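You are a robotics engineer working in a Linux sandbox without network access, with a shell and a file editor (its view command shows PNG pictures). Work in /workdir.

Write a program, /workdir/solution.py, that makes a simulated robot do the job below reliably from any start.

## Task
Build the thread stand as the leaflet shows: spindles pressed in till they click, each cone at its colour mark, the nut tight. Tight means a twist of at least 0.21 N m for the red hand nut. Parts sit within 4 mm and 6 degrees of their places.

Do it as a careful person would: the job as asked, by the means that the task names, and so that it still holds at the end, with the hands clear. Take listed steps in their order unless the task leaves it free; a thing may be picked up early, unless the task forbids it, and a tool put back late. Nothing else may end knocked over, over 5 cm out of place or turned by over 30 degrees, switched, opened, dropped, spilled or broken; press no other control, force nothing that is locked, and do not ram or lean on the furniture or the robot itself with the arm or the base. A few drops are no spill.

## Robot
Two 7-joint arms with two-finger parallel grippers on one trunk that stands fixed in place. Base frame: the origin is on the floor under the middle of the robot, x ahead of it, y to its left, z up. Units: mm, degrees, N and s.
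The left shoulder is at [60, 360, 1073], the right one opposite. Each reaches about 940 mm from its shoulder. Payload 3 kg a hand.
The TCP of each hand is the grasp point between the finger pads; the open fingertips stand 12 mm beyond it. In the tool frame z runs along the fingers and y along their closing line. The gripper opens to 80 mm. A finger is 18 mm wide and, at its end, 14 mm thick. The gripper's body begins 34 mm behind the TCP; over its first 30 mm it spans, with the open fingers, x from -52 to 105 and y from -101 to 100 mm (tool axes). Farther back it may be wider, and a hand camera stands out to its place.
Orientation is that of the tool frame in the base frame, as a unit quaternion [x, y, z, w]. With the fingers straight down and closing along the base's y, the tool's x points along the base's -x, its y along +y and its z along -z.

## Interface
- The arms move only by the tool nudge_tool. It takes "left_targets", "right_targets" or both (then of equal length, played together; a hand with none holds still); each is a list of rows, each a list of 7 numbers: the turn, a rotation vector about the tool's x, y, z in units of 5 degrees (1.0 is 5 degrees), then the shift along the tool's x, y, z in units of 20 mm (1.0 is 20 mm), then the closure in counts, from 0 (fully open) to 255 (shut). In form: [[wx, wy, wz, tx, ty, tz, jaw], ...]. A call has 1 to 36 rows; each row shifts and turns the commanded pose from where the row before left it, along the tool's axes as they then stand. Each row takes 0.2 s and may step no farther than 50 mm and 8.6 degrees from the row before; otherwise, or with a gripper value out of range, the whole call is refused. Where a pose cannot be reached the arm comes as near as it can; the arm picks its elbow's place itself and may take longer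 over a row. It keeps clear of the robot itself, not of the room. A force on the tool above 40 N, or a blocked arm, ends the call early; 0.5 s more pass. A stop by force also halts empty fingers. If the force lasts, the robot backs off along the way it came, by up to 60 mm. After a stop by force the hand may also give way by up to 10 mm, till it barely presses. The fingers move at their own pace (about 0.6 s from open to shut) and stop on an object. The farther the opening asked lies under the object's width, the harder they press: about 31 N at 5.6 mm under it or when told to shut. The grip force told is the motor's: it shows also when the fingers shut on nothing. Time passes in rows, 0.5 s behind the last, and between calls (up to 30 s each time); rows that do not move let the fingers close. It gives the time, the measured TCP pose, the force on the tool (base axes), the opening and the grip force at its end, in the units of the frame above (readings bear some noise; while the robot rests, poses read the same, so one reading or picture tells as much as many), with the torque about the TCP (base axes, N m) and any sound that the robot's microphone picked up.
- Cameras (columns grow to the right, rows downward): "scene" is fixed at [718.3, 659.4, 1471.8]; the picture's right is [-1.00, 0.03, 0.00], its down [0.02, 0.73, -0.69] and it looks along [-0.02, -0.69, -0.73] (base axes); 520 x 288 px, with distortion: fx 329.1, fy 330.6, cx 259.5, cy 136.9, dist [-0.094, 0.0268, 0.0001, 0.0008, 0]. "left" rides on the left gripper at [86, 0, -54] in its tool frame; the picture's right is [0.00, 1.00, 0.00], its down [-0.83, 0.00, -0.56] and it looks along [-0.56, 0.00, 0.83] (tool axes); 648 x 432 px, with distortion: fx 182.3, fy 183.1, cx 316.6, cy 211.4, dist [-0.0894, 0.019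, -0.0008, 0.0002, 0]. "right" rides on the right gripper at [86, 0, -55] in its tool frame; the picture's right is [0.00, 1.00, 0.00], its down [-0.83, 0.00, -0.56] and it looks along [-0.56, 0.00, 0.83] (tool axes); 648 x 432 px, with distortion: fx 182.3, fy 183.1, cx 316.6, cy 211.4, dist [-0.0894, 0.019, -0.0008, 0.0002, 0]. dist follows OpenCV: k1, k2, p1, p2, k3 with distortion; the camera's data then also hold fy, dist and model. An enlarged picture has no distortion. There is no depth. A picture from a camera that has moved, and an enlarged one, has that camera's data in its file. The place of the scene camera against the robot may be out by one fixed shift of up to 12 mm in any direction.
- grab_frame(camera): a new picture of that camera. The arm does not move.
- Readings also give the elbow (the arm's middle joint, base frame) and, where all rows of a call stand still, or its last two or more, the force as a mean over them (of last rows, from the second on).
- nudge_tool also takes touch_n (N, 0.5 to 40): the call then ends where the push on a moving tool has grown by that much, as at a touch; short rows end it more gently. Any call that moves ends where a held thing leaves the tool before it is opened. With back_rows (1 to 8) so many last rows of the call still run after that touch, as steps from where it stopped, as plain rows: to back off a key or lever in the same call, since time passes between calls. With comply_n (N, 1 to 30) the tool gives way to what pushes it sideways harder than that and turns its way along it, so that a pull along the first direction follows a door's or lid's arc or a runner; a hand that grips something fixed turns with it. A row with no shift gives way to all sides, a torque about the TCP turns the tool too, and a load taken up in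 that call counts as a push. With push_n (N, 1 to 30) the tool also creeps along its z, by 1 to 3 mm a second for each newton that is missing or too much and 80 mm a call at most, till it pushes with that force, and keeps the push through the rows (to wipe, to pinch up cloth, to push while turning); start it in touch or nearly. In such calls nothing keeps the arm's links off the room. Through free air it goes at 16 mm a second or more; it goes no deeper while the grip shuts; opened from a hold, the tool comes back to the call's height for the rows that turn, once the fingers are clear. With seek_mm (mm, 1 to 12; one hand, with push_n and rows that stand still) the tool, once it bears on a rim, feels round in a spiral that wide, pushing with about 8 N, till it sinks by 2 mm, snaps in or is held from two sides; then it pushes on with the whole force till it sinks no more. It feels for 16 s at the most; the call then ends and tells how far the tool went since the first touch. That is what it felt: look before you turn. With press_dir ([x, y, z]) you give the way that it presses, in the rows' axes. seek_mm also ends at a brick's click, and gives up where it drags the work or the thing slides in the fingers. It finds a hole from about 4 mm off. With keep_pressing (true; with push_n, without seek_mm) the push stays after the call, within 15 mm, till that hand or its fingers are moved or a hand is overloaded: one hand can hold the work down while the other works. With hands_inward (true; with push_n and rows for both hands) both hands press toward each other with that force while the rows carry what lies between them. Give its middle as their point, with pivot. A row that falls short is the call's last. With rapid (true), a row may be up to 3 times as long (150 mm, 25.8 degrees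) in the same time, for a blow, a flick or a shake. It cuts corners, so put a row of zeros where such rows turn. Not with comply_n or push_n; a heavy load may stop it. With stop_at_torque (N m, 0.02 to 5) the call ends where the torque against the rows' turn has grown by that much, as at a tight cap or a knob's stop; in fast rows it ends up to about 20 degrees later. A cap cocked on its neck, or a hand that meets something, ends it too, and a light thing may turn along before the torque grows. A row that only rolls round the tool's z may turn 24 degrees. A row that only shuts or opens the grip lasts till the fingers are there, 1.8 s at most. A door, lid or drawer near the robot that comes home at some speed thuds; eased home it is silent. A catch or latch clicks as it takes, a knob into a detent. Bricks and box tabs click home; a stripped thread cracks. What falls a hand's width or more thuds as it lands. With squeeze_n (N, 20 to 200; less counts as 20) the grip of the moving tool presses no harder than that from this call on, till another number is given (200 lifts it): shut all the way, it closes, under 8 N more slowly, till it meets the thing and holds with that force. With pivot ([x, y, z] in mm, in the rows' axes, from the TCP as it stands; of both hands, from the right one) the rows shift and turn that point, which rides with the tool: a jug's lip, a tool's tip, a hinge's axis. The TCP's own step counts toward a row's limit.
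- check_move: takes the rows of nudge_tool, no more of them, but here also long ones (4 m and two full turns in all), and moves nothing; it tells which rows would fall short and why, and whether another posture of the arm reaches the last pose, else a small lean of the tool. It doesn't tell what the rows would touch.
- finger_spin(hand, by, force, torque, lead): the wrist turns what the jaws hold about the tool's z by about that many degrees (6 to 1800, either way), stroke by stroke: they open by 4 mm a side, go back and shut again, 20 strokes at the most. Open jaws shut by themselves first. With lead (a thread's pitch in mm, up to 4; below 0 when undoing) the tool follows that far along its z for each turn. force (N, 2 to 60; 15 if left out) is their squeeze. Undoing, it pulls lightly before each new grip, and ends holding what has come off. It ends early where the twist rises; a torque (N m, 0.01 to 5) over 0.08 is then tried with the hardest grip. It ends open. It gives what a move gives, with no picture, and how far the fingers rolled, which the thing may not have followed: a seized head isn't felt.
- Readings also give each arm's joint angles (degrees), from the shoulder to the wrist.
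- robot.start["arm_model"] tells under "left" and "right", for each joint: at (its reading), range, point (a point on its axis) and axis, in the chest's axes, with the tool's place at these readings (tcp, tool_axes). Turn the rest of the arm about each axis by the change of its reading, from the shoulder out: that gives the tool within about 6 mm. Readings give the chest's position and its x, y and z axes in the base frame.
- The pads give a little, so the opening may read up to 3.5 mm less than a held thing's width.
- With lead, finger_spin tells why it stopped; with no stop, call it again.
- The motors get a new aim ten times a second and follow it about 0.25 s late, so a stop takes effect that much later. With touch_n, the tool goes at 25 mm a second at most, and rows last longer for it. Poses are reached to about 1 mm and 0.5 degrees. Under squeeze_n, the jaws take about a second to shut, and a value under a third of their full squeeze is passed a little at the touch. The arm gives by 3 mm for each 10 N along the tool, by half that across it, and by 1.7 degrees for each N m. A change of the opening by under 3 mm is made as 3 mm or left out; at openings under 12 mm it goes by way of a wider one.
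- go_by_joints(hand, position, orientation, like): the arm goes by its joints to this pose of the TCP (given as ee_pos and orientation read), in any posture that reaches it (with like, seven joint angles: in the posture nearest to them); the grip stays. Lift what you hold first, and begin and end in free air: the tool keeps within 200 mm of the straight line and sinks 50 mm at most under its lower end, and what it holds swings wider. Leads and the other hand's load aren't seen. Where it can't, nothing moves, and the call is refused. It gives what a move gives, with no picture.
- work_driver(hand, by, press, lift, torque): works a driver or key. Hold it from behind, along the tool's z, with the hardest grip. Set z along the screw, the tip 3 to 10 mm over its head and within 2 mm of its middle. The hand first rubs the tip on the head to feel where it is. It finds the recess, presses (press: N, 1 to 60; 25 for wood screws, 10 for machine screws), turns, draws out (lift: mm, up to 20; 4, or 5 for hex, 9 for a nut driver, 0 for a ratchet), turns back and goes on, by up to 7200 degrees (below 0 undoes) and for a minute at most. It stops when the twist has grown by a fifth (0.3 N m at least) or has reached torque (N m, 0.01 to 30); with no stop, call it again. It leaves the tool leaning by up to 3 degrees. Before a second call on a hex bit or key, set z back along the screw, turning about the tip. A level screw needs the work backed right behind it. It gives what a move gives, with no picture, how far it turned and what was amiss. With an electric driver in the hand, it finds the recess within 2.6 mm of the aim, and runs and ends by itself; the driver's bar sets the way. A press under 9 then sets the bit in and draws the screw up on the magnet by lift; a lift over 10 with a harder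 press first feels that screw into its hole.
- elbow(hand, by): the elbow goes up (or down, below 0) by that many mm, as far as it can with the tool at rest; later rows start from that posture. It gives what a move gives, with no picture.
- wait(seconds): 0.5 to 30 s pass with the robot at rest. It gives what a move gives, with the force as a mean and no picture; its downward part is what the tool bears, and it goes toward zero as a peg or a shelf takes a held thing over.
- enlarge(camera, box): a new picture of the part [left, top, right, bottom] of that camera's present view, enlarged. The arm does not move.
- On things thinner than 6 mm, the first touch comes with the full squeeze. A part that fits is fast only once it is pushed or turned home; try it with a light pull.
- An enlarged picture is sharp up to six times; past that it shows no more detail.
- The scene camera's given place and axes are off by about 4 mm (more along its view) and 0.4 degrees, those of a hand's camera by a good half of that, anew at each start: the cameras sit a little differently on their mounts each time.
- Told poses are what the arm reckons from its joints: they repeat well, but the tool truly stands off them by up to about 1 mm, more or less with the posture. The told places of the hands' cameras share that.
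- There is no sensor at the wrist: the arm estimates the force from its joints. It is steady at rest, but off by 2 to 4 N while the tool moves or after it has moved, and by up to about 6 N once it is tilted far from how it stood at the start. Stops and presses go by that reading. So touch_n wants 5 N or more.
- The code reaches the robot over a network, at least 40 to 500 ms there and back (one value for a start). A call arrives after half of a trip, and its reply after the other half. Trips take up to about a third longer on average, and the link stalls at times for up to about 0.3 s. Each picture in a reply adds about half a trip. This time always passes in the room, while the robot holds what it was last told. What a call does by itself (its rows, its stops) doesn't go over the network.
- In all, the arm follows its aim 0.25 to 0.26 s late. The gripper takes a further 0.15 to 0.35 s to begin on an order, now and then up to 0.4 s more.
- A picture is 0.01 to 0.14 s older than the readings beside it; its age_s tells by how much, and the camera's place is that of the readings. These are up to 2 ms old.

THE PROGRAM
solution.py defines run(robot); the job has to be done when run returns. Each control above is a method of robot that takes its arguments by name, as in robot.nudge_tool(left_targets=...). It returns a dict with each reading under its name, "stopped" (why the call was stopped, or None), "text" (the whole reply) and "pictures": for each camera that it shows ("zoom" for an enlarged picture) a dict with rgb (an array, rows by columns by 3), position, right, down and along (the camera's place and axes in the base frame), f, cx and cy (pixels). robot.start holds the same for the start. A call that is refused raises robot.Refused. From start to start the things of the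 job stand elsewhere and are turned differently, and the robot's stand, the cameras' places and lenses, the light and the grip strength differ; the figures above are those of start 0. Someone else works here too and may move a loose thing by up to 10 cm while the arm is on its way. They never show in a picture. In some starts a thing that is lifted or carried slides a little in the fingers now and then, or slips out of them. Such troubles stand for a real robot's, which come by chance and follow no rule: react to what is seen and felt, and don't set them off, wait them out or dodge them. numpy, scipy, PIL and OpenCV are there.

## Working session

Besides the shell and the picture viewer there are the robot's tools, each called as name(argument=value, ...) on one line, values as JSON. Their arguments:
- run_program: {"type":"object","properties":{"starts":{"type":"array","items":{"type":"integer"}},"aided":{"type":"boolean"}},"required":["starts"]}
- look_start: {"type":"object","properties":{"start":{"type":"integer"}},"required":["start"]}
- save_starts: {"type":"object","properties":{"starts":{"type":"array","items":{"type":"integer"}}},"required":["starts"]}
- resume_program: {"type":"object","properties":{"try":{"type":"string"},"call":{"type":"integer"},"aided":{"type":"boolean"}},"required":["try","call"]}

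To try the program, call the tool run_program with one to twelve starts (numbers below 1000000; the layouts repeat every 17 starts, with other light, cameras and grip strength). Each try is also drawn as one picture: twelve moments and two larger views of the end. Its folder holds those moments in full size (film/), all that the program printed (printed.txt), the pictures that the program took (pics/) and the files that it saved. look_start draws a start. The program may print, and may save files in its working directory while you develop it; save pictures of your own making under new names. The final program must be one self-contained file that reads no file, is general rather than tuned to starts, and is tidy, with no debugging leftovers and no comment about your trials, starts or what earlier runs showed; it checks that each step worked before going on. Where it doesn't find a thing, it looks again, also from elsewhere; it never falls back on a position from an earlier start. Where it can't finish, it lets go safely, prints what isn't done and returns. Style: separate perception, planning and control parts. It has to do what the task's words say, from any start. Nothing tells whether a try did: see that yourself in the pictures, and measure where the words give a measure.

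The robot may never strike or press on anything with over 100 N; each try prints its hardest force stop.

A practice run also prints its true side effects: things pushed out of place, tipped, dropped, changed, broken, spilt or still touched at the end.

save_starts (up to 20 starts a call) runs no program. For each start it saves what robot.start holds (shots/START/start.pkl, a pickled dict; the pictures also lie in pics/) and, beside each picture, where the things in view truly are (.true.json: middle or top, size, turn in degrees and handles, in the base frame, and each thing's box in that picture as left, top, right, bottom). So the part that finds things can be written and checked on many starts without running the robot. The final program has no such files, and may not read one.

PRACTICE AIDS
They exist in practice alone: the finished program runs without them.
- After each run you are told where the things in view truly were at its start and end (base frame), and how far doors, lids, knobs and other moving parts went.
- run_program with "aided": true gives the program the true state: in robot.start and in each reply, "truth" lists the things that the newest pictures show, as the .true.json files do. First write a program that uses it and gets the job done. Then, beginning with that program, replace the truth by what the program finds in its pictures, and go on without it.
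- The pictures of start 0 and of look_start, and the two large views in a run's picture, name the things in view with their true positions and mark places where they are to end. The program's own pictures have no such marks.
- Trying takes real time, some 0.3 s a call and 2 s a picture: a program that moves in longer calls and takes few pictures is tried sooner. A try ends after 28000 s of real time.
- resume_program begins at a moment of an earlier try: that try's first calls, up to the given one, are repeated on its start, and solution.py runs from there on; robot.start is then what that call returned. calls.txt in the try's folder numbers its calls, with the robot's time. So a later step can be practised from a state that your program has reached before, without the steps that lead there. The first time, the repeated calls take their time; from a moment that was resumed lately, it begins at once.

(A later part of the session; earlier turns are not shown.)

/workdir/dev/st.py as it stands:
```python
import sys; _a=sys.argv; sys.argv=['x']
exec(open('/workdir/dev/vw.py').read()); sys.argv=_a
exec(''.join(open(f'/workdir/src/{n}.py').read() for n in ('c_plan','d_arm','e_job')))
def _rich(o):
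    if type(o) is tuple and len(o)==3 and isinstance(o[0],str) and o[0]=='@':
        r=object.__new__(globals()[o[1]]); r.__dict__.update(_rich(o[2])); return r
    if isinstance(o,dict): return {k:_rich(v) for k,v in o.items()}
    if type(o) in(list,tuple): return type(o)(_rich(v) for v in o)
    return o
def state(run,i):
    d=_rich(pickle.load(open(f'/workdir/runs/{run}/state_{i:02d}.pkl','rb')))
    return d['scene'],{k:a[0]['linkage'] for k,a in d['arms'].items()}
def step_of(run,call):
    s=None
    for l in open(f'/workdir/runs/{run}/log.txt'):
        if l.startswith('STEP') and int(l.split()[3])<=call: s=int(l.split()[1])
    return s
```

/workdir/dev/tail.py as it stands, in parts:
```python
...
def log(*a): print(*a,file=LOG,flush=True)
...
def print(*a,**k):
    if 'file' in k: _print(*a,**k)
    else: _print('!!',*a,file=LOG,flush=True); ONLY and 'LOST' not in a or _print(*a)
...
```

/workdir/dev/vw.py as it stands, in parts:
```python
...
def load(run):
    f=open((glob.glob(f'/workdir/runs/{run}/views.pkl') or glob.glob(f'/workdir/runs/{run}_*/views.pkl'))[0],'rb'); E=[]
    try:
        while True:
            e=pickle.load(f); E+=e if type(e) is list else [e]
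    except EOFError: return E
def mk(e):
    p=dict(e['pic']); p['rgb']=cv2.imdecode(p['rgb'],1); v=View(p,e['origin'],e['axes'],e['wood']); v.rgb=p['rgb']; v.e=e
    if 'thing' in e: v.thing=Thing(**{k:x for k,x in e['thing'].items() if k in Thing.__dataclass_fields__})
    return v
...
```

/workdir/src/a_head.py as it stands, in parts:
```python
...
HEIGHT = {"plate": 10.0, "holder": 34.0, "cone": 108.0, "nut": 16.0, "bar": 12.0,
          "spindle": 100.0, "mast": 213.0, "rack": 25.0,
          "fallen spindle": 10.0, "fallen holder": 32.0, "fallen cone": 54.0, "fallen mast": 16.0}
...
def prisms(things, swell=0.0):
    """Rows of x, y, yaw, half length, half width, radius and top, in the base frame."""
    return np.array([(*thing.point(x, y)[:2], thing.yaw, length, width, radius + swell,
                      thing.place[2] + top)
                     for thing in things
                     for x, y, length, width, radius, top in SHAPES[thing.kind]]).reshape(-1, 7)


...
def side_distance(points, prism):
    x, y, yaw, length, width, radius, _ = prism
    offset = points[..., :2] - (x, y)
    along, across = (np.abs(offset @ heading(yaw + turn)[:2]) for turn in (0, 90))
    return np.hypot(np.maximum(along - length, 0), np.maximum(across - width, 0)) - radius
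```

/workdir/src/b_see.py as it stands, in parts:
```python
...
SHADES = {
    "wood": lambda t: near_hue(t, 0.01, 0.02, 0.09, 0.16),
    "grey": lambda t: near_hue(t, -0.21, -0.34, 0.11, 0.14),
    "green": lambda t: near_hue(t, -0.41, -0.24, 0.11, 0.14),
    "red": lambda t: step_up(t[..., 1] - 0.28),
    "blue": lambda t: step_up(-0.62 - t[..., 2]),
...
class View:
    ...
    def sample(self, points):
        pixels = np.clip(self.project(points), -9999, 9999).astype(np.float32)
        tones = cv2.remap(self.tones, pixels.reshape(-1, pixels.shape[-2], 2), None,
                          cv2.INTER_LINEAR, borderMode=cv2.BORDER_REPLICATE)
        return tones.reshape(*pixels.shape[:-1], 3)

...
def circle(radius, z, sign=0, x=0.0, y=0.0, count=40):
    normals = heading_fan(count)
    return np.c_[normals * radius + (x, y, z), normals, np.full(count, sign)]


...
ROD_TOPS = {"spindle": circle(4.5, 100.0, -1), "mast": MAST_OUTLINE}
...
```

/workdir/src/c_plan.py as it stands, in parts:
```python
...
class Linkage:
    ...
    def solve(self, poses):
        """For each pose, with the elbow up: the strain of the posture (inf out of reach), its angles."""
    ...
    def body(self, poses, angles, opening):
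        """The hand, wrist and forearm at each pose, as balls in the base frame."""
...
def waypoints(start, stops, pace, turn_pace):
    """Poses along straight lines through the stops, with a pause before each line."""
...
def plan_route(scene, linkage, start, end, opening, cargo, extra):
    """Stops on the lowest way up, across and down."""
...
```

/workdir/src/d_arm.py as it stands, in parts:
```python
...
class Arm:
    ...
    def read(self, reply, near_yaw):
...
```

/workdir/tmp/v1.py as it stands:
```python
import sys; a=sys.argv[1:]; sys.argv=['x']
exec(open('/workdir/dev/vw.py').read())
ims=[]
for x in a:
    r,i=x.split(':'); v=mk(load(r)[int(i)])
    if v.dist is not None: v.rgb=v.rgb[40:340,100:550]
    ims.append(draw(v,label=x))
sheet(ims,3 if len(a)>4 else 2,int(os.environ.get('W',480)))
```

View /workdir/tmp/m.png

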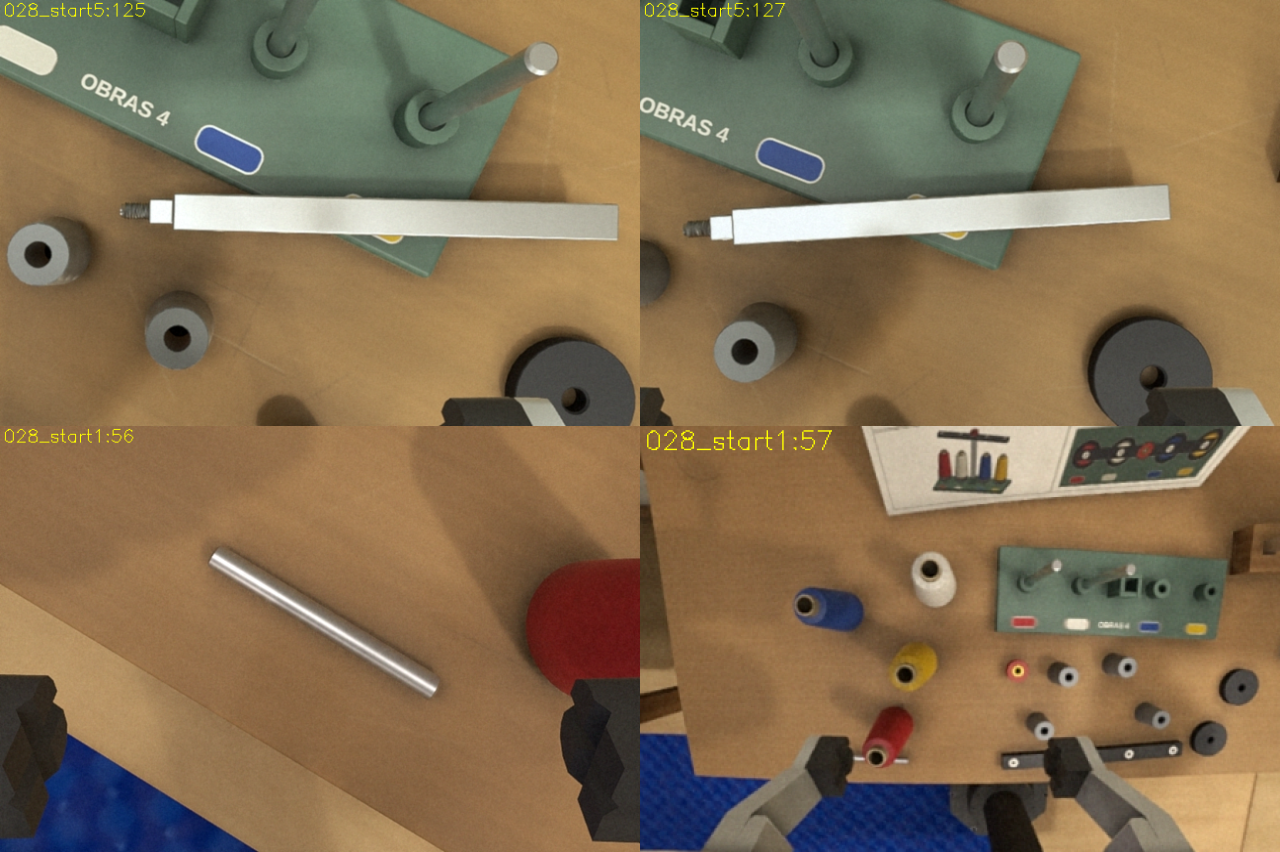

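```bash
cd /workdir && grep -n "survey" runs/028_start1/log.txt | awk '{printf "%s ",$3}'; echo; sed -n 285,313p runs/028_start1/log.txt | sed "s/\['stops so far[^]]*N'\]//" | cut -c1-150; W=430 python3 tmp/v1.py 028_start1:60 028_start1:63 028_start1:66 028_start1:68 028_start1:71 028_start1:74
```

```text
2 3 4 9 14 16 17 19 22 24 26 27 29 32 35 37 38 41 43 45 47 49 51 53 55 57 58 60 62 64 65 68 71 72 74 76 78 80 83 85 87 88 89 90 91 92 94 96 99 101 104 106 107 108 110 111 112 114 115 116 118 121 122 123 124 126 127 128 129 130 131 132 133 135 136 137 138 139 140 141 142 144 145 146 147 148 149 150 151 153 154 155 156 
    261 r [ 865.3 -239.5  926.6   43.8   50. ] e [-0.4  0.7  0.1  0.4 -0.1] F [ 1.  -0.5  0.4] T -0.35 g 23.8 q75,65  
    262 r [ 865.3 -239.5  926.6   43.8   50. ] e [ 0.  -0.5  0.3 -0.1  0.1] F [ 1.9 -1.3  0.9] T -0.33 g 23.8 q75,65  
    263 r [ 865.3 -239.5  841.    43.8   50. ] e [ 0.7  0.8 -0.4  0.   0.2] F [ 0.7 -0.2  1.4] T -0.31 g 23.8 q83,61 touch 
    264 r grip 0.0 8.6 [ 865.8 -238.4  840.8   43.7   50.2] F [0.1 1.  2.1] T -0.3 
    265 r [ 865.3 -239.5  885.8   43.8   50. ] e [ 1.1  0.6  0.  -0.   0.2] F [0.8 0.  1.5] T -0.29 g 8.6 q79,63  
    267 r grip 0.0 0.0 [773.2 -55.1 889.4  24.1  50.2] F [ 1.9 -1.2  1.3] T -0.17 
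NOTE sabotage [ 849.1 -255.5  961.    43.7   50.2] 0.0
!! Trying again: dropped.
    268 r grip 14.0 14.0 [773.2 -55.1 889.4  24.1  50.2] F [ 1.8 -1.3  1.3] T -0.16 
    269 r [ 737.4  -70.4 1010.    23.1   35. ] e [-0.3 -0.6 -0.6  0.1  0.1] F [ 0.3 -1.1  1. ] T -0.17 g 14.0 q29,34  
    270 r grip 80.0 79.9 [ 737.1  -70.9 1009.3   23.2   35.1] F [ 0.3 -1.1  1. ] T -0.21 
  survey 64 s1 p4 h4 c4 m1 b1 n1
    272 r [ 754.5  -10.4 1030.    26.7   35. ] e [-0.   0.  -0.5 -0.4 -0.1] F [ 0.4 -0.4 -0.5] T -0.29 g 79.9 q35,36  
    273 r grip 80.0 79.9 [ 754.5  -10.5 1029.5   26.4   34.9] F [ 0.4 -0.4 -0.5] T -0.32 
  survey 65 s1 p4 h4 c4 m1 b1 n1
    275 r [760.6 -60.4 925.   23.2  35. ] e [-0.3 -0.  -0.2  0.1  0.1] F [ 0.4 -0.4  0.7] T -0.29 g 79.9 q40,25  
  see 66 spindle [796.4 -45.1 763. ] d None  q 0.40 []
NOTE standing 66 spindle [ 879.9 -195.4  740. ] -49 q 0.69
    277 r [ 841.8 -203.1  941.3   11.4   35. ] e [-0.4  0.2  0.5  0.   0.1] F [ 0.1 -0.1  0.9] T -0.25 g 79.9 q44,25  
  see 67 spindle [ 879.9 -195.4  740. ] d None  q 0.36 []
    279 r [ 700. -480. 1050.  -20.   20.] e [-0.4 -0.2  0.8  0.   0.2] F [ 0.8  0.  -0.8] T -0.18 g 79.9 q12,32  
    280 l [712.7  56.3 905.  -25.   35. ] e [ 0.9 -0.2 -0.5  0.   0. ] F [ 1.2 -2.  -1.2] T 0.13 g 79.9 q34,10  
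    281 l grip 80.0 79.9 [713.6  56.3 904.8 -24.8  35.1] F [ 1.1 -2.  -1.2] T 0.13 
  survey 68 s1 p4 h4 c4 m1 b1 n1
NOTE fallen 69 fallen spindle [750.   33.9 756. ] -90 q 0.44 False [([934.0, -284.0, 745.0], -155.0, 90)]
NOTE standing 69 spindle [ 885.3 -181.3  740. ] 54 q 0.68
    284 l [ 700.  480. 1050.   20.   20.] e [-0.7  0.2  0.3  0.1  0.1] F [ 0.8 -0.9 -1.6] T 0.1 g 79.9 q10,13  
    285 r [ 847.3 -189.5  947.    12.2   35. ] e [-0.7  0.1 -0.6 -0.1 -0.2] F [0.6 0.  0.5] T -0.19 g 79.9 q45,27  
  see 70 spindle [ 885.3 -181.3  740. ] d None  q 0.32 []
```

View /workdir/tmp/m.png

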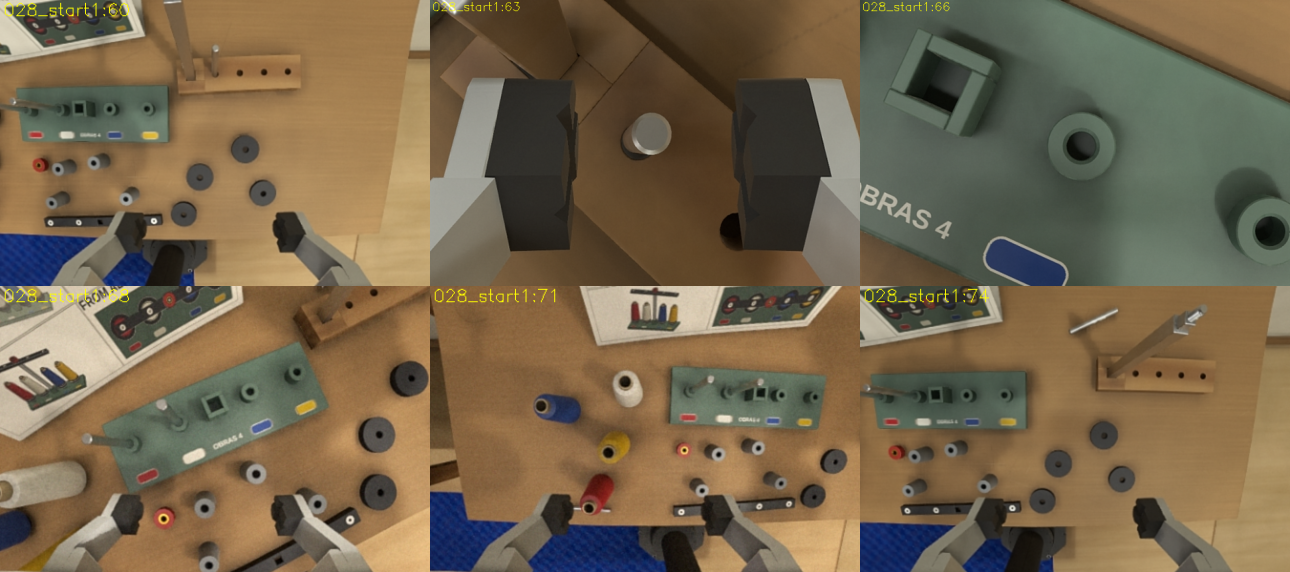

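```bash
cd /workdir && cat > tmp/t1.py <<'EOF'
exec(open('/workdir/dev/st.py').read())
sc,L=state('028_start1',2)
print([(t.kind,t.place) for t in sc.loose if t.kind in ROD_TOPS])
print(plan_route(sc,L['right'],np.array((847.3,-189.5,947,12.2,35)),np.array((903.2,-298.7,924.7,4.2,35)),80,None,()))
print(plan_route(sc,L['right'],np.array((700,-480,1050,-20,20.)),np.array((847.3,-189.5,947,12.2,35)),80,None,()))
E=load('028_start1')
for i in (68,69,70,71,72,73,74):
    print(i,E[i]['call'],[(t['centre'],t['yaw'],t['tilt']) for t in E[i]['truth'] if 'mast' in t['name']])
EOF
python3 tmp/t1.py; W=430 python3 tmp/v1.py 028_start1:67 028_start1:70
```

```text
[('mast', array([ 826.66, -201.68,  745.  ])), ('spindle', array([ 835.5 , -245.21,  745.  ])), ('spindle', array([ 843.97, -289.3 ,  745.  ]))]
[array([ 847.3 , -189.5 ,  951.12,   12.2 ,   35.  ]), array([ 903.2 , -298.7 ,  951.12,    4.2 ,   35.  ]), array([ 903.2, -298.7,  924.7,    4.2,   35. ])]
[array([ 700., -480., 1050.,  -20.,   20.]), array([ 847.3, -189.5, 1050. ,   12.2,   35. ]), array([ 847.3, -189.5,  947. ,   12.2,   35. ])]
68 282 [([866.0, -200.0, 852.0], -87.0, 6)]
69 283 [([866.0, -200.0, 852.0], -87.0, 6)]
70 286 [([866.0, -200.0, 852.0], -87.0, 6)]
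71 292 [([833.0, -325.0, 852.0], -90.0, 6)]
72 295 [([833.0, -325.0, 852.0], -90.0, 6)]
73 296 [([833.0, -325.0, 852.0], -90.0, 6)]
74 300 [([833.0, -325.0, 852.0], -90.0, 6)]
```

View /workdir/tmp/m.png

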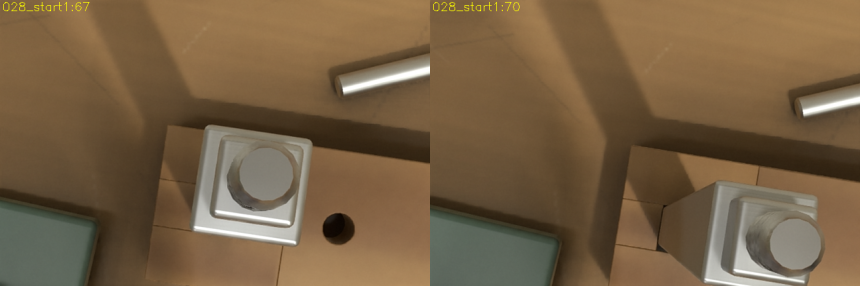

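```bash
cd /workdir && cat > tmp/t1.py <<'EOF'
exec(open('/workdir/dev/st.py').read())
E=load('028_start1'); p=None
for i,e in enumerate(E):
    m=[(t['centre'],t['yaw'],t['tilt']) for t in e['truth'] or [] if 'mast' in t['name']]
    if m and m!=p: print(i,e['call'],m); p=m
EOF
python3 tmp/t1.py; sed -n 40,100p runs/028_start1/log.txt | grep -n "" | sed -n '/==== .*52/,$p' | cut -c1-150 | head -34
```

```text
0 4 [([826.0, -203.0, 851.0], -79.0, 0)]
55 232 [([862.0, -199.0, 852.0], -87.0, 5)]
64 271 [([866.0, -200.0, 852.0], -87.0, 6)]
71 292 [([833.0, -325.0, 852.0], -90.0, 6)]
9:==== ('spindle', 52.0)
10:PICK spindle [ 852.6 -334.   745. ] Grip(side='right', lean=25, behind=0, above=88) [ 852.6 -334.   833.   -40.    25. ] -> [798.2  58.9 851.   29.
11:    46 r grip 24 24.0 [790.  123.7 884.7  33.9  49.6] F [ 1.9 -1.6  0.9] T -0.12 
12:    47 r [ 852.6 -334.   873.7  -40.    25. ] e [-1.1 -0.1  0.9 -0.1 -0.1] F [ 1.4 -1.1  0.9] T -0.17 g 24.0 q50,-15  
13:  survey 14 s3 p4 h4 c4 m1 b0 n1
14:  see 15 spindle [ 852.6 -334.   745. ] d [-0.4 -0.8  0. ] yaw 0.0 q 0.75 []
15:    50 r [ 852.1 -334.8  873.7  -40.    25. ] e [-1.1 -0.2  1.1 -0.1 -0.1] F [ 1.2 -1.4  0.3] T -0.17 g 24.0 q50,-15  
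16:    51 r [ 852.1 -334.8  873.7  -40.    25. ] e [-0.2 -0.6  0.1 -0.1 -0.1] F [ 1.3 -1.4  0. ] T -0.08 g 24.0 q50,-15  
17:    52 r [ 852.1 -334.8  833.   -40.    25. ] e [-0.1  0.1  0.9  0.1 -0.1] F [0.9 0.2 0.6] T -0.16 g 24.0 q54,-14 touch 
18:    53 r grip 0.0 9.2 [ 852.1 -334.5  832.8  -40.1   24.9] F [ 1.1 -0.3  0.5] T -0.11 
19:    54 r [ 852.1 -334.8  877.8  -40.    25. ] e [-0.6 -0.2  0.5 -0.1 -0.1] F [ 0.9  0.  -0.7] T -0.12 g 9.2 q50,-14  
20:    56 r grip 0.0 0.0 [775.1  45.8 902.8  29.   24.9] F [ 0.6 -0.3  0.9] T -0.14 
21:NOTE sabotage [774.4  45.7 945.3  29.   24.9] 0.0
22:!! Trying again: dropped.
23:    57 r grip 14.0 14.0 [775.1  45.8 902.8  29.   24.9] F [ 0.6 -0.3  1. ] T -0.14 
24:    58 r [ 741.3   26.6 1010.    29.6   35. ] e [ 0.  -0.   0.2 -0.2 -0.1] F [ 0.4 -0.7  0.5] T -0.2 g 14.0 q32,13  
25:    59 r grip 80.0 79.9 [ 741.3   26.6 1010.1   29.4   34.9] F [ 0.4 -0.7  0.6] T -0.22 
26:  survey 16 s2 p4 h4 c4 m1 b0 n1
27:    61 r [ 700. -480. 1050.  -20.   20.] e [-2.   0.2 -0.1  0.   0.1] F [ 0.6  0.4 -0.2] T -0.11 g 79.9 q9,-2  
28:    62 l [ 754.3   24.  1030.   -25.8   35. ] e [-1.   0.   0.3 -0.1 -0. ] F [ 1.8 -1.1 -1.4] T 0.1 g 79.9 q30,20  
29:    63 l grip 80.0 79.9 [ 753.3   24.  1030.4  -25.9   35. ] F [ 1.6 -1.5 -1.1] T 0.15 
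30:  survey 17 s2 p4 h4 c4 m1 b0 n1
31:    65 l [762.2  73.6 925.  -22.2  35. ] e [-0.7 -0.5  0.4 -0.2  0.1] F [ 1.2 -2.4 -2.5] T 0.25 g 79.9 q37,11  
32:  see 18 spindle [798.2  58.9 763. ] d [3.1 0.6 0. ] yaw -1.0 q 0.45 []
33:RECOVER []
34:    67 l [ 700.  480. 1050.   20.   20.] e [-0.4  0.3 -0.6 -0.  -0.2] F [ 0.4 -2.3 -2. ] T 0.05 g 79.9 q10,7  
35:PICK spindle [798.2  58.9 763. ] Grip(side='right', lean=35, behind=0, above=76) [798.2  58.9 839.   29.   35. ] -> [798.2  58.9 839.   29.   35. ]
36:    68 r grip 24 24.0 [ 697.9 -480.2 1050.   -20.    20.1] F [ 0.1 -0.6  0.8] T -0.14 
37:    69 r [798.2  58.9 891.7  29.   35. ] e [ 1.5 -0.8 -1.1 -0.1  0.1] F [ 1.6 -0.1  0.2] T -0.23 g 24.0 q55,8  
38:  survey 19 s3 p4 h4 c4 m1 b0 n1
39:  see 20 spindle [798.2  58.9 763. ] d None  q 0.34 []
40:  see 21 spindle [798.2  58.9 763. ] d None  q 0.43 []
41:!! Trying again: the spindle is no longer where it was.
42:    73 r [ 700. -480. 1050.  -20.   20.] e [-1.3  0.   0.4 -0.   0. ] F [ 0.5 -0.8  0.5] T -0.12 g 24.0 q10,-4  
```

```bash
cd /workdir && awk '$1>=128 && $1<=232 && ($2=="r"||$2=="l") || /^NOTE|^!!|^PICK|^====/' runs/028_start1/log.txt | sed -n '/==== .*-52/,/NOTE fallen 56/p' | sed "s/\['stops so far[^]]*N'\]//; s/ T [-0-9.]*//; s/  */ /g" | grep -v "grip 80\|NOTE take\|NOTE fallen" | cut -c1-100
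```

```text
==== ('spindle', -52.0)
PICK spindle [ 844. -289.3 745. ] Grip(side='right', lean=50, behind=0, above=76) [ 844. -289.3 821.
 145 r grip 24 24.0 [764.4 39.7 885.2 28.8 35. ] F [ 0.9 -1.3 1.6] 
 146 r [ 844. -289.3 873.7 15. 50. ] e [1.2 0.2 0.7 0.1 0.4] F [ 0.7 -2.3 1.7] g 24.0 q51,7 
 149 r [ 843.4 -290.6 873.7 15. 50. ] e [ 0.3 0.3 0.6 -0.1 0.4] F [ 0.6 -2.2 1.5] g 24.0 q51,7 
 150 r [ 843.4 -290.6 821. 15. 50. ] e [ 0.4 0.4 0. -0. -0.1] F [-0.1 -0.3 1.2] g 24.0 q58,3 touch 
 151 r grip 0.0 8.9 [ 843.8 -290.2 821.1 15. 49.9] F [-0.1 -0.7 1.2] 
 152 r [ 843.4 -290.6 866.1 15. 50. ] e [ 0.1 -0. -0.6 -0. -0.1] F [ 0.9 -0.8 1.1] g 8.9 q52,6 
 154 r grip 0.0 0.0 [771.8 -56.2 889.2 24.5 49.6] F [ 1.7 -0.4 3. ] 
NOTE sabotage [ 769.4 -172. 892. 19.9 49.9] 0.0
!! Trying again: dropped.
 155 r grip 14.0 14.0 [771.7 -56.2 889.2 24.5 49.6] F [ 1.7 -0.3 3. ] 
 156 r [ 735.9 -71.5 1010. 23.1 35. ] e [-1.2 -0.5 -0.2 0.3 0.2] F [ 0.9 -0.5 1.2] g 14.0 q24,12 
 159 r [ 754.5 -10.4 1030. 26.7 35. ] e [-0.3 -0.4 -0.5 -0.1 0.2] F [ 0.4 -0.6 0.9] g 79.7 q30,13 
 162 r [760.6 -60.4 925. 23.2 35. ] e [ 0.2 -0.1 0.8 0.1 0.1] F [1.3 0. 0.6] g 79.7 q37,7 
NOTE standing 39 spindle [ 769.1 -155.5 740. ] -20 q 0.67
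 164 r [ 731.7 -166.2 880. 16.1 35. ] e [ 0.7 -0.6 -0.1 0.2 0.1] F [ 0.8 -1.6 0.8] g 79.7 q34,0 
 166 r [ 739.2 -127.7 905. 18.9 35. ] e [ 0.3 -0.1 0.1 0.1 0.2] F [ 1.3 -0.7 1.1] g 79.7 q33,3 
 170 r [ 736.1 -151.8 905. 17.1 35. ] e [0.1 0.3 0.1 0.1 0.1] F [ 1. -0.5 1.3] g 79.7 q31,2 
 174 r [ 700. -480. 1050. -20. 20.] e [ 0.1 0.3 0.3 0.1 -0.2] F [ 0.3 -0.1 0. ] g 79.7 q10,-1 
 175 l grip 58.7533234278467 59.1 [ 699.9 480.4 1049.8 19.7 20.2] F [-0.9 -0.4 -2.1] 
 178 l [ 777.8 -100.1 782.8 302.5 45. ] e [-1.8 1. -1.5 -0.1 -0.1] F [ 2.8 -0.8 -2.6] g 59.1 q70,0 
 179 l [ 777.8 -100.1 782.8 302.5 45. ] e [-0.3 0.1 -0.5 -0.2 -0. ] F [ 2. -0.3 -1.5] g 59.1 q70,0 
 180 l [ 777.8 -100.1 766. 302.5 45. ] e [ 0.1 -0.2 5.1 -0.1 0.2] F [-1. 0.5 5. ] g 59.1 q72,0 touch
 181 l [ 777.8 -100.1 771.9 302.5 45. ] e [ 0.1 0. -0.3 -0.2 0.1] F [ 0.6 -1.1 -2. ] g 59.1 q72,0 
 182 l grip 0.0 0.0 [779.6 -99.6 780.7 302.1 45.6] F [ 2. -1. -1.6] ['stops so far: 1, the hardest a
 183 l grip 58.7533234278467 59.1 [779.7 -99.1 779.3 302.2 45.6] F [ 0.4 -0.6 -2.5] 
 184 l [ 777.8 -100.1 809.3 302.5 45. ] e [ 2.2 1. 8.1 -0.5 0.6] F [ 1.2 -0.6 -2.1] g 59.1 q65,0 
!! Trying again: the fingers did not close on the fallen spindle.
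 186 l [ 690. 230. 1010. 0. 25.] e [ 0.9 1.7 0.2 -0.2 -0.2] F [ 0.2 -2.9 -2.3] g 59.1 q11,16 
NOTE standing 45 spindle [759.6 -4.8 756. ] 46 q 0.74
 189 l [ 700. 480. 1050. 20. 20.] e [ 0.6 0.3 -0.1 -0.3 0.1] F [ 2. 0.1 -1.1] g 79.9 q10,9 
 190 r [724.9 -22.4 896. 26.9 35. ] e [ 0.5 -0.2 0.6 -0.2 0.1] F [ 0.6 -1. 1.1] g 79.7 q38,6 
 192 r [ 700. -480. 1050. -20. 20.] e [-0.1 0.5 1.5 0.2 -0.1] F [1. 0.6 0.1] g 79.7 q10,0 
 193 l [714.9 45.1 905. -25.7 35. ] e [ 0.2 -0.1 -0.3 0.2 -0.1] F [ 0.6 -0.8 -2.3] g 79.9 q35,8 
 197 l [ 700. 480. 1050. 20. 20.] e [ 0.8 0.3 -0.1 -0.4 0.1] F [ 0.8 -0.7 -1.1] g 79.9 q10,8 
 198 r [ 690. -230. 1010. 0. 25.] e [ 0.3 -0.6 -0.1 0.1 0.2] F [ 0.1 0.1 -0.4] g 79.7 q11,4 
NOTE standing 49 spindle [ 752.6 -191. 740. ] -19 q 0.68
 201 r [ 714.8 -200.2 880. 13.7 35. ] e [ 0.9 0.1 0. -0.1 0.1] F [ 1.5 -0.8 1.3] g 79.7 q31,-1 
 203 r [ 725.2 -133.4 905. 18.8 35. ] e [-0.2 -0.3 0. -0.2 0.1] F [ 1.6 -1.5 0.2] g 79.7 q31,2 
 207 r [ 722. -151.6 905. 17.5 35. ] e [-0.1 -0.5 -0.4 0.2 0. ] F [ 1.1 -0.5 1.5] g 79.7 q30,2 
 211 r [ 700. -480. 1050. -20. 20.] e [0.3 0.4 1.1 0.1 0.1] F [ 0.1 0.2 -0.4] g 79.7 q10,-1 
 212 l grip 58.7533234278467 59.1 [ 700.7 480.1 1049.9 20.1 20.1] F [-1.2 -1.8 -3.7] 
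 214 l [763.4 -99.7 782.8 301.8 45. ] e [ 1.4 0.3 -0.1 0. 0.1] F [ 2. -1.3 -3.9] g 59.1 q68,4 
 215 l [763.4 -99.7 782.8 301.8 45. ] e [-0.1 -0. -0.2 -0.1 0.1] F [ 3. -1.3 -2.8] g 59.1 q67,4 
 216 l [763.4 -99.7 766. 301.8 45. ] e [ 0.6 0.4 5. -0. 0.1] F [ 1.1 -2. -2.3] g 59.1 q69,5 touch ['
 217 l [763.4 -99.7 766. 301.8 45. ] e [ 0.8 0.4 5. -0. 0.1] F [ 1.7 -2.5 -2.4] g 59.1 q69,5 touch [
 218 l [763.4 -99.7 771.8 301.8 45. ] e [ 0.9 0.2 -0.8 -0. 0.1] F [ 1.5 -2.4 -2.5] g 59.1 q69,5 
 219 l grip 0.0 8.4 [764.4 -99.4 772.8 301.7 45.1] F [ 2.2 -0.7 0. ] 
 220 l [763.4 -99.7 782.8 301.8 45. ] e [ 0.5 0.6 -0.1 -0.1 0.1] F [ 2.1 -2.6 -3.6] g 8.4 q67,5 
 222 l [560. 439.7 771. 270. 45.1] e [ 0.2 -0.6 -1.9 0.1 0.1] F [ 3. -3. -3.4] g 8.4 q35,-5 
 223 l [560. 439.7 769.2 270. 45.1] e [ 0.1 -0.3 0.2 0.1 0.1] F [ 3.3 0.5 -4.4] g 8.4 q35,-5 
 224 l [560. 439.7 760. 270. 45.1] e [-0.1 0. 0.1 0.1 0.1] F [ 1.6 -0.2 -2.5] g 8.4 q37,-5 
 225 l [560. 439.7 752. 270. 45.1] e [-0.3 0.1 4.7 0.1 0.1] F [ 1. 1.3 -2.2] g 8.4 q37,-4 touch ['st
 226 l [560. 439.7 752. 270. 45.1] e [-0.3 0.1 4.7 0.1 0.1] F [ 0.4 -0.5 -3.2] g 8.4 q37,-4 touch ['
 227 l grip 34 34.3 [559.7 439.8 756.7 270.1 45.2] F [ 0.5 -0.7 -4.2] 
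 228 l [560. 421.9 873.6 270. 45.1] e [-0.3 0.2 0.4 0.1 0.1] F [ 0.9 -0.6 -3.4] g 34.3 q20,-6 
 230 l [540.8 389.1 905. 29.6 45. ] e [-1. 0.4 0.4 0.1 0. ] F [-0.9 -1.5 -2.3] g 34.3 q2,-1 
```

```bash
cd /workdir && cat > tmp/t1.py <<'EOF'
exec(open('/workdir/dev/st.py').read())
E=load('028_start1'); p=None
print([(i,e['call']) for i,e in enumerate(E[:56]) if any('mast' in t['name'] for t in e['truth'] or [])][-6:])
sc,L=state('028_start1',2); lk=L['left']; m=[t for t in sc.loose if t.kind=='mast']
for a,b,op in [((763.4,-99.7,782.8,301.8,45),(560,439.7,771,270,45),8),((700,480,1050,20,20),(763.4,-99.7,782.8,301.8,45),59),((560,421.9,873.6,270,45),(540.8,389.1,905,29.6,45),34)]:
    r=plan_route(sc,lk,np.array(a,float),np.array(b,float),op,None,()); P=waypoints(np.array(a,float),r,12,5); B=lk.body(P,lk.solve(P)[1],op)
    print(np.array(r).round()); d=side_distance(B,prisms(m)[0])-B[...,3]; d[B[...,2]-B[...,3]>958]=999; print(d.min())
EOF
python3 tmp/t1.py; sed -n 211,232p runs/028_start1/calls.txt | cut -c1-100 | head -30
```

```text
[(50, 202), (51, 205), (52, 206), (53, 209), (54, 210), (55, 232)]
[[ 763. -100.  875.  302.   45.]
 [ 560.  440.  875.  270.   45.]
 [ 560.  440.  771.  270.   45.]]
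72.8421915262247
[[ 700.  480. 1050.   20.   20.]
 [ 726.  233. 1050.   20.   20.]
 [ 690.  302. 1050.   60.   24.]
 [ 605.  333. 1050.  101.   27.]
 [ 511.  295. 1050.  141.   31.]
 [ 461.  195. 1050.  181.   34.]
 [ 492.   77. 1050.  221.   38.]
 [ 601.    2. 1050.  262.   41.]
 [ 742.   18. 1050.  302.   45.]
 [ 763. -100. 1050.  302.   45.]
 [ 763. -100.  783.  302.   45.]]
72.8421915262247
[[560. 422. 875. 270.  45.]
 [630. -14. 905. 270.  45.]
 [493.  36. 905. 230.  45.]
 [421. 162. 905. 190.  45.]
 [447. 305. 905. 150.  45.]
 [558. 398. 905. 110.  45.]
 [704. 397. 905.  70.  45.]
 [814. 303. 905.  30.  45.]
 [541. 389. 905.  30.  45.]
 [541. 389. 905.  30.  45.]]
211.95168657994122
211 523.1 s nudge_tool
212 524.5 s nudge_tool
213 532.5 s nudge_tool
214 540.5 s nudge_tool
215 541.9 s nudge_tool
216 543.9 s nudge_tool
217 545.6 s nudge_tool
218 547.0 s nudge_tool
219 548.8 s nudge_tool
220 550.3 s nudge_tool
221 556.1 s nudge_tool
222 560.5 s nudge_tool
223 561.6 s nudge_tool
224 563.0 s nudge_tool
225 564.9 s nudge_tool
226 566.4 s nudge_tool
227 567.8 s nudge_tool
228 571.4 s nudge_tool
229 579.5 s nudge_tool
230 587.0 s nudge_tool
231 588.4 s nudge_tool
232 588.7 s grab_frame
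```

```bash
cd /workdir && cat > tmp/t2.py <<'EOF'
exec(open('/workdir/dev/st.py').read())
import re
R={}
for run in sorted(os.path.basename(d) for d in glob.glob('/workdir/runs/02[568]_*')):
    E=load(run)
    for l in open(f'/workdir/runs/{run}/log.txt'):
        m=re.match(r'  see (\d+) (spindle|mast) \[(.*?)\] d (\[(.*?)\]|None).* q (\S+)',l)
        if not m or int(m[1])>=len(E): continue
        q=float(m[6])
        if q<0.42: continue
        v=mk(E[int(m[1])]); p=v.thing.place+(np.array(m[5].split(),float) if m[5] else 0)
        t=v.sample(circle(2.0,HEIGHT[m[2]],count=12)[:,:3]+p)
        R.setdefault(m[2],[]).append((q,SHADES['metal'](t).mean(),*t.mean(0),run[:3]+run[9:]+':'+m[1],abs(p[0])<50))
for k,r in R.items():
    print(k,len(r)); 
    for x in sorted(r,key=lambda x:x[1])[:22]: print('  q%.2f m%.2f t %.2f %.2f %.2f'%x[:5],*x[5:])
    print('  low q:',' '.join('%.2f/%.2f'%x[:2] for x in sorted(r)[:25]))
EOF
python3 tmp/t2.py
```

```text
spindle 390
  q0.52 m0.00 t 0.24 -0.05 0.86 0282:16 False
  q0.42 m0.00 t -1.71 -0.38 -0.15 0288:13 False
  q0.42 m0.00 t -1.59 -0.35 -0.19 0288:28 False
  q0.73 m0.00 t -1.04 -0.15 -0.24 02619:26 True
  q0.69 m0.00 t -1.04 -0.16 -0.25 02618:20 True
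  q0.42 m0.00 t -1.56 -0.35 -0.19 0288:40 False
  q0.43 m0.00 t -1.58 -0.33 -0.21 0282:53 False
  q0.42 m0.00 t -1.58 -0.39 -0.13 0283:44 False
  q0.76 m0.00 t -0.95 -0.15 -0.24 02531:15 False
  q0.76 m0.00 t -0.94 -0.14 -0.24 02619:15 False
  q0.42 m0.00 t -1.42 -0.33 -0.21 0282:28 False
  q0.75 m0.00 t -0.89 -0.14 -0.23 02619:10 False
  q0.69 m0.00 t -0.88 -0.14 -0.25 0283:60 True
  q0.74 m0.00 t -0.86 -0.14 -0.22 02517:15 False
  q0.42 m0.00 t -0.78 0.07 0.00 02810:28 False
  q0.73 m0.00 t -0.86 -0.16 -0.27 02810:83 False
  q0.76 m0.00 t -0.83 -0.16 -0.24 02526:10 False
  q0.71 m0.00 t -0.83 -0.15 -0.23 02625:15 False
  q0.71 m0.00 t -0.83 -0.14 -0.25 02810:10 False
  q0.42 m0.00 t -1.33 -0.33 -0.20 0282:13 False
  q0.76 m0.00 t -0.83 -0.17 -0.27 02619:21 True
  q0.69 m0.00 t -0.80 -0.15 -0.23 02625:10 False
  low q: 0.42/0.00 0.42/0.00 0.42/0.00 0.42/0.00 0.42/0.00 0.42/0.00 0.42/0.00 0.42/0.01 0.42/0.02 0.42/0.05 0.43/0.00 0.43/0.00 0.43/0.01 0.43/0.08 0.44/0.49 0.45/0.05 0.45/0.38 0.51/0.34 0.52/0.00 0.55/0.97 0.60/0.13 0.60/0.94 0.62/0.75 0.62/0.93 0.63/0.69
mast 69
  q0.43 m0.00 t -1.81 -0.38 -0.17 0288:104 False
  q0.64 m0.00 t -1.09 -0.14 -0.21 02623:94 False
  q0.48 m0.00 t -1.21 -0.33 -0.24 02810:111 False
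  q0.63 m0.00 t -1.06 -0.14 -0.25 02517:94 False
  q0.43 m0.00 t -1.45 -0.34 -0.21 0285:123 False
  q0.62 m0.00 t -1.03 -0.14 -0.25 02531:95 False
  q0.58 m0.00 t -1.01 -0.14 -0.23 02618:99 False
  q0.61 m0.00 t -1.01 -0.16 -0.26 02526:98 False
  q0.62 m0.00 t -0.95 -0.14 -0.22 02619:94 False
  q0.59 m0.00 t -0.95 -0.15 -0.22 0285:120 False
  q0.61 m0.00 t -0.93 -0.14 -0.25 02810:108 False
  q0.63 m0.00 t -0.89 -0.15 -0.26 02527:90 False
  q0.46 m0.00 t -0.99 -0.30 -0.26 0283:95 False
  q0.60 m0.00 t -0.85 -0.15 -0.23 0288:101 False
  q0.60 m0.00 t -0.84 -0.14 -0.21 0283:92 False
  q0.64 m0.00 t -0.95 -0.15 -0.28 02527:118 False
  q0.46 m0.01 t -0.98 -0.37 -0.21 0282:137 False
  q0.66 m0.01 t -0.85 -0.14 -0.25 02524:90 False
  q0.57 m0.01 t -0.66 -0.15 -0.24 0282:131 False
  q0.44 m0.02 t -0.16 -0.01 -0.04 0282:132 True
  q0.46 m0.02 t -1.21 -0.05 -0.12 02527:91 True
  q0.42 m0.13 t -0.57 -0.07 -0.16 02527:94 True
  low q: 0.42/0.13 0.43/0.00 0.43/0.00 0.44/0.02 0.46/0.00 0.46/0.01 0.46/0.02 0.47/0.58 0.47/0.89 0.48/0.00 0.48/0.74 0.48/0.88 0.49/0.90 0.49/0.90 0.49/0.91 0.50/0.58 0.51/0.82 0.52/0.81 0.52/0.91 0.54/0.69 0.54/0.83 0.54/0.84 0.54/0.98 0.55/0.74 0.55/0.97
```

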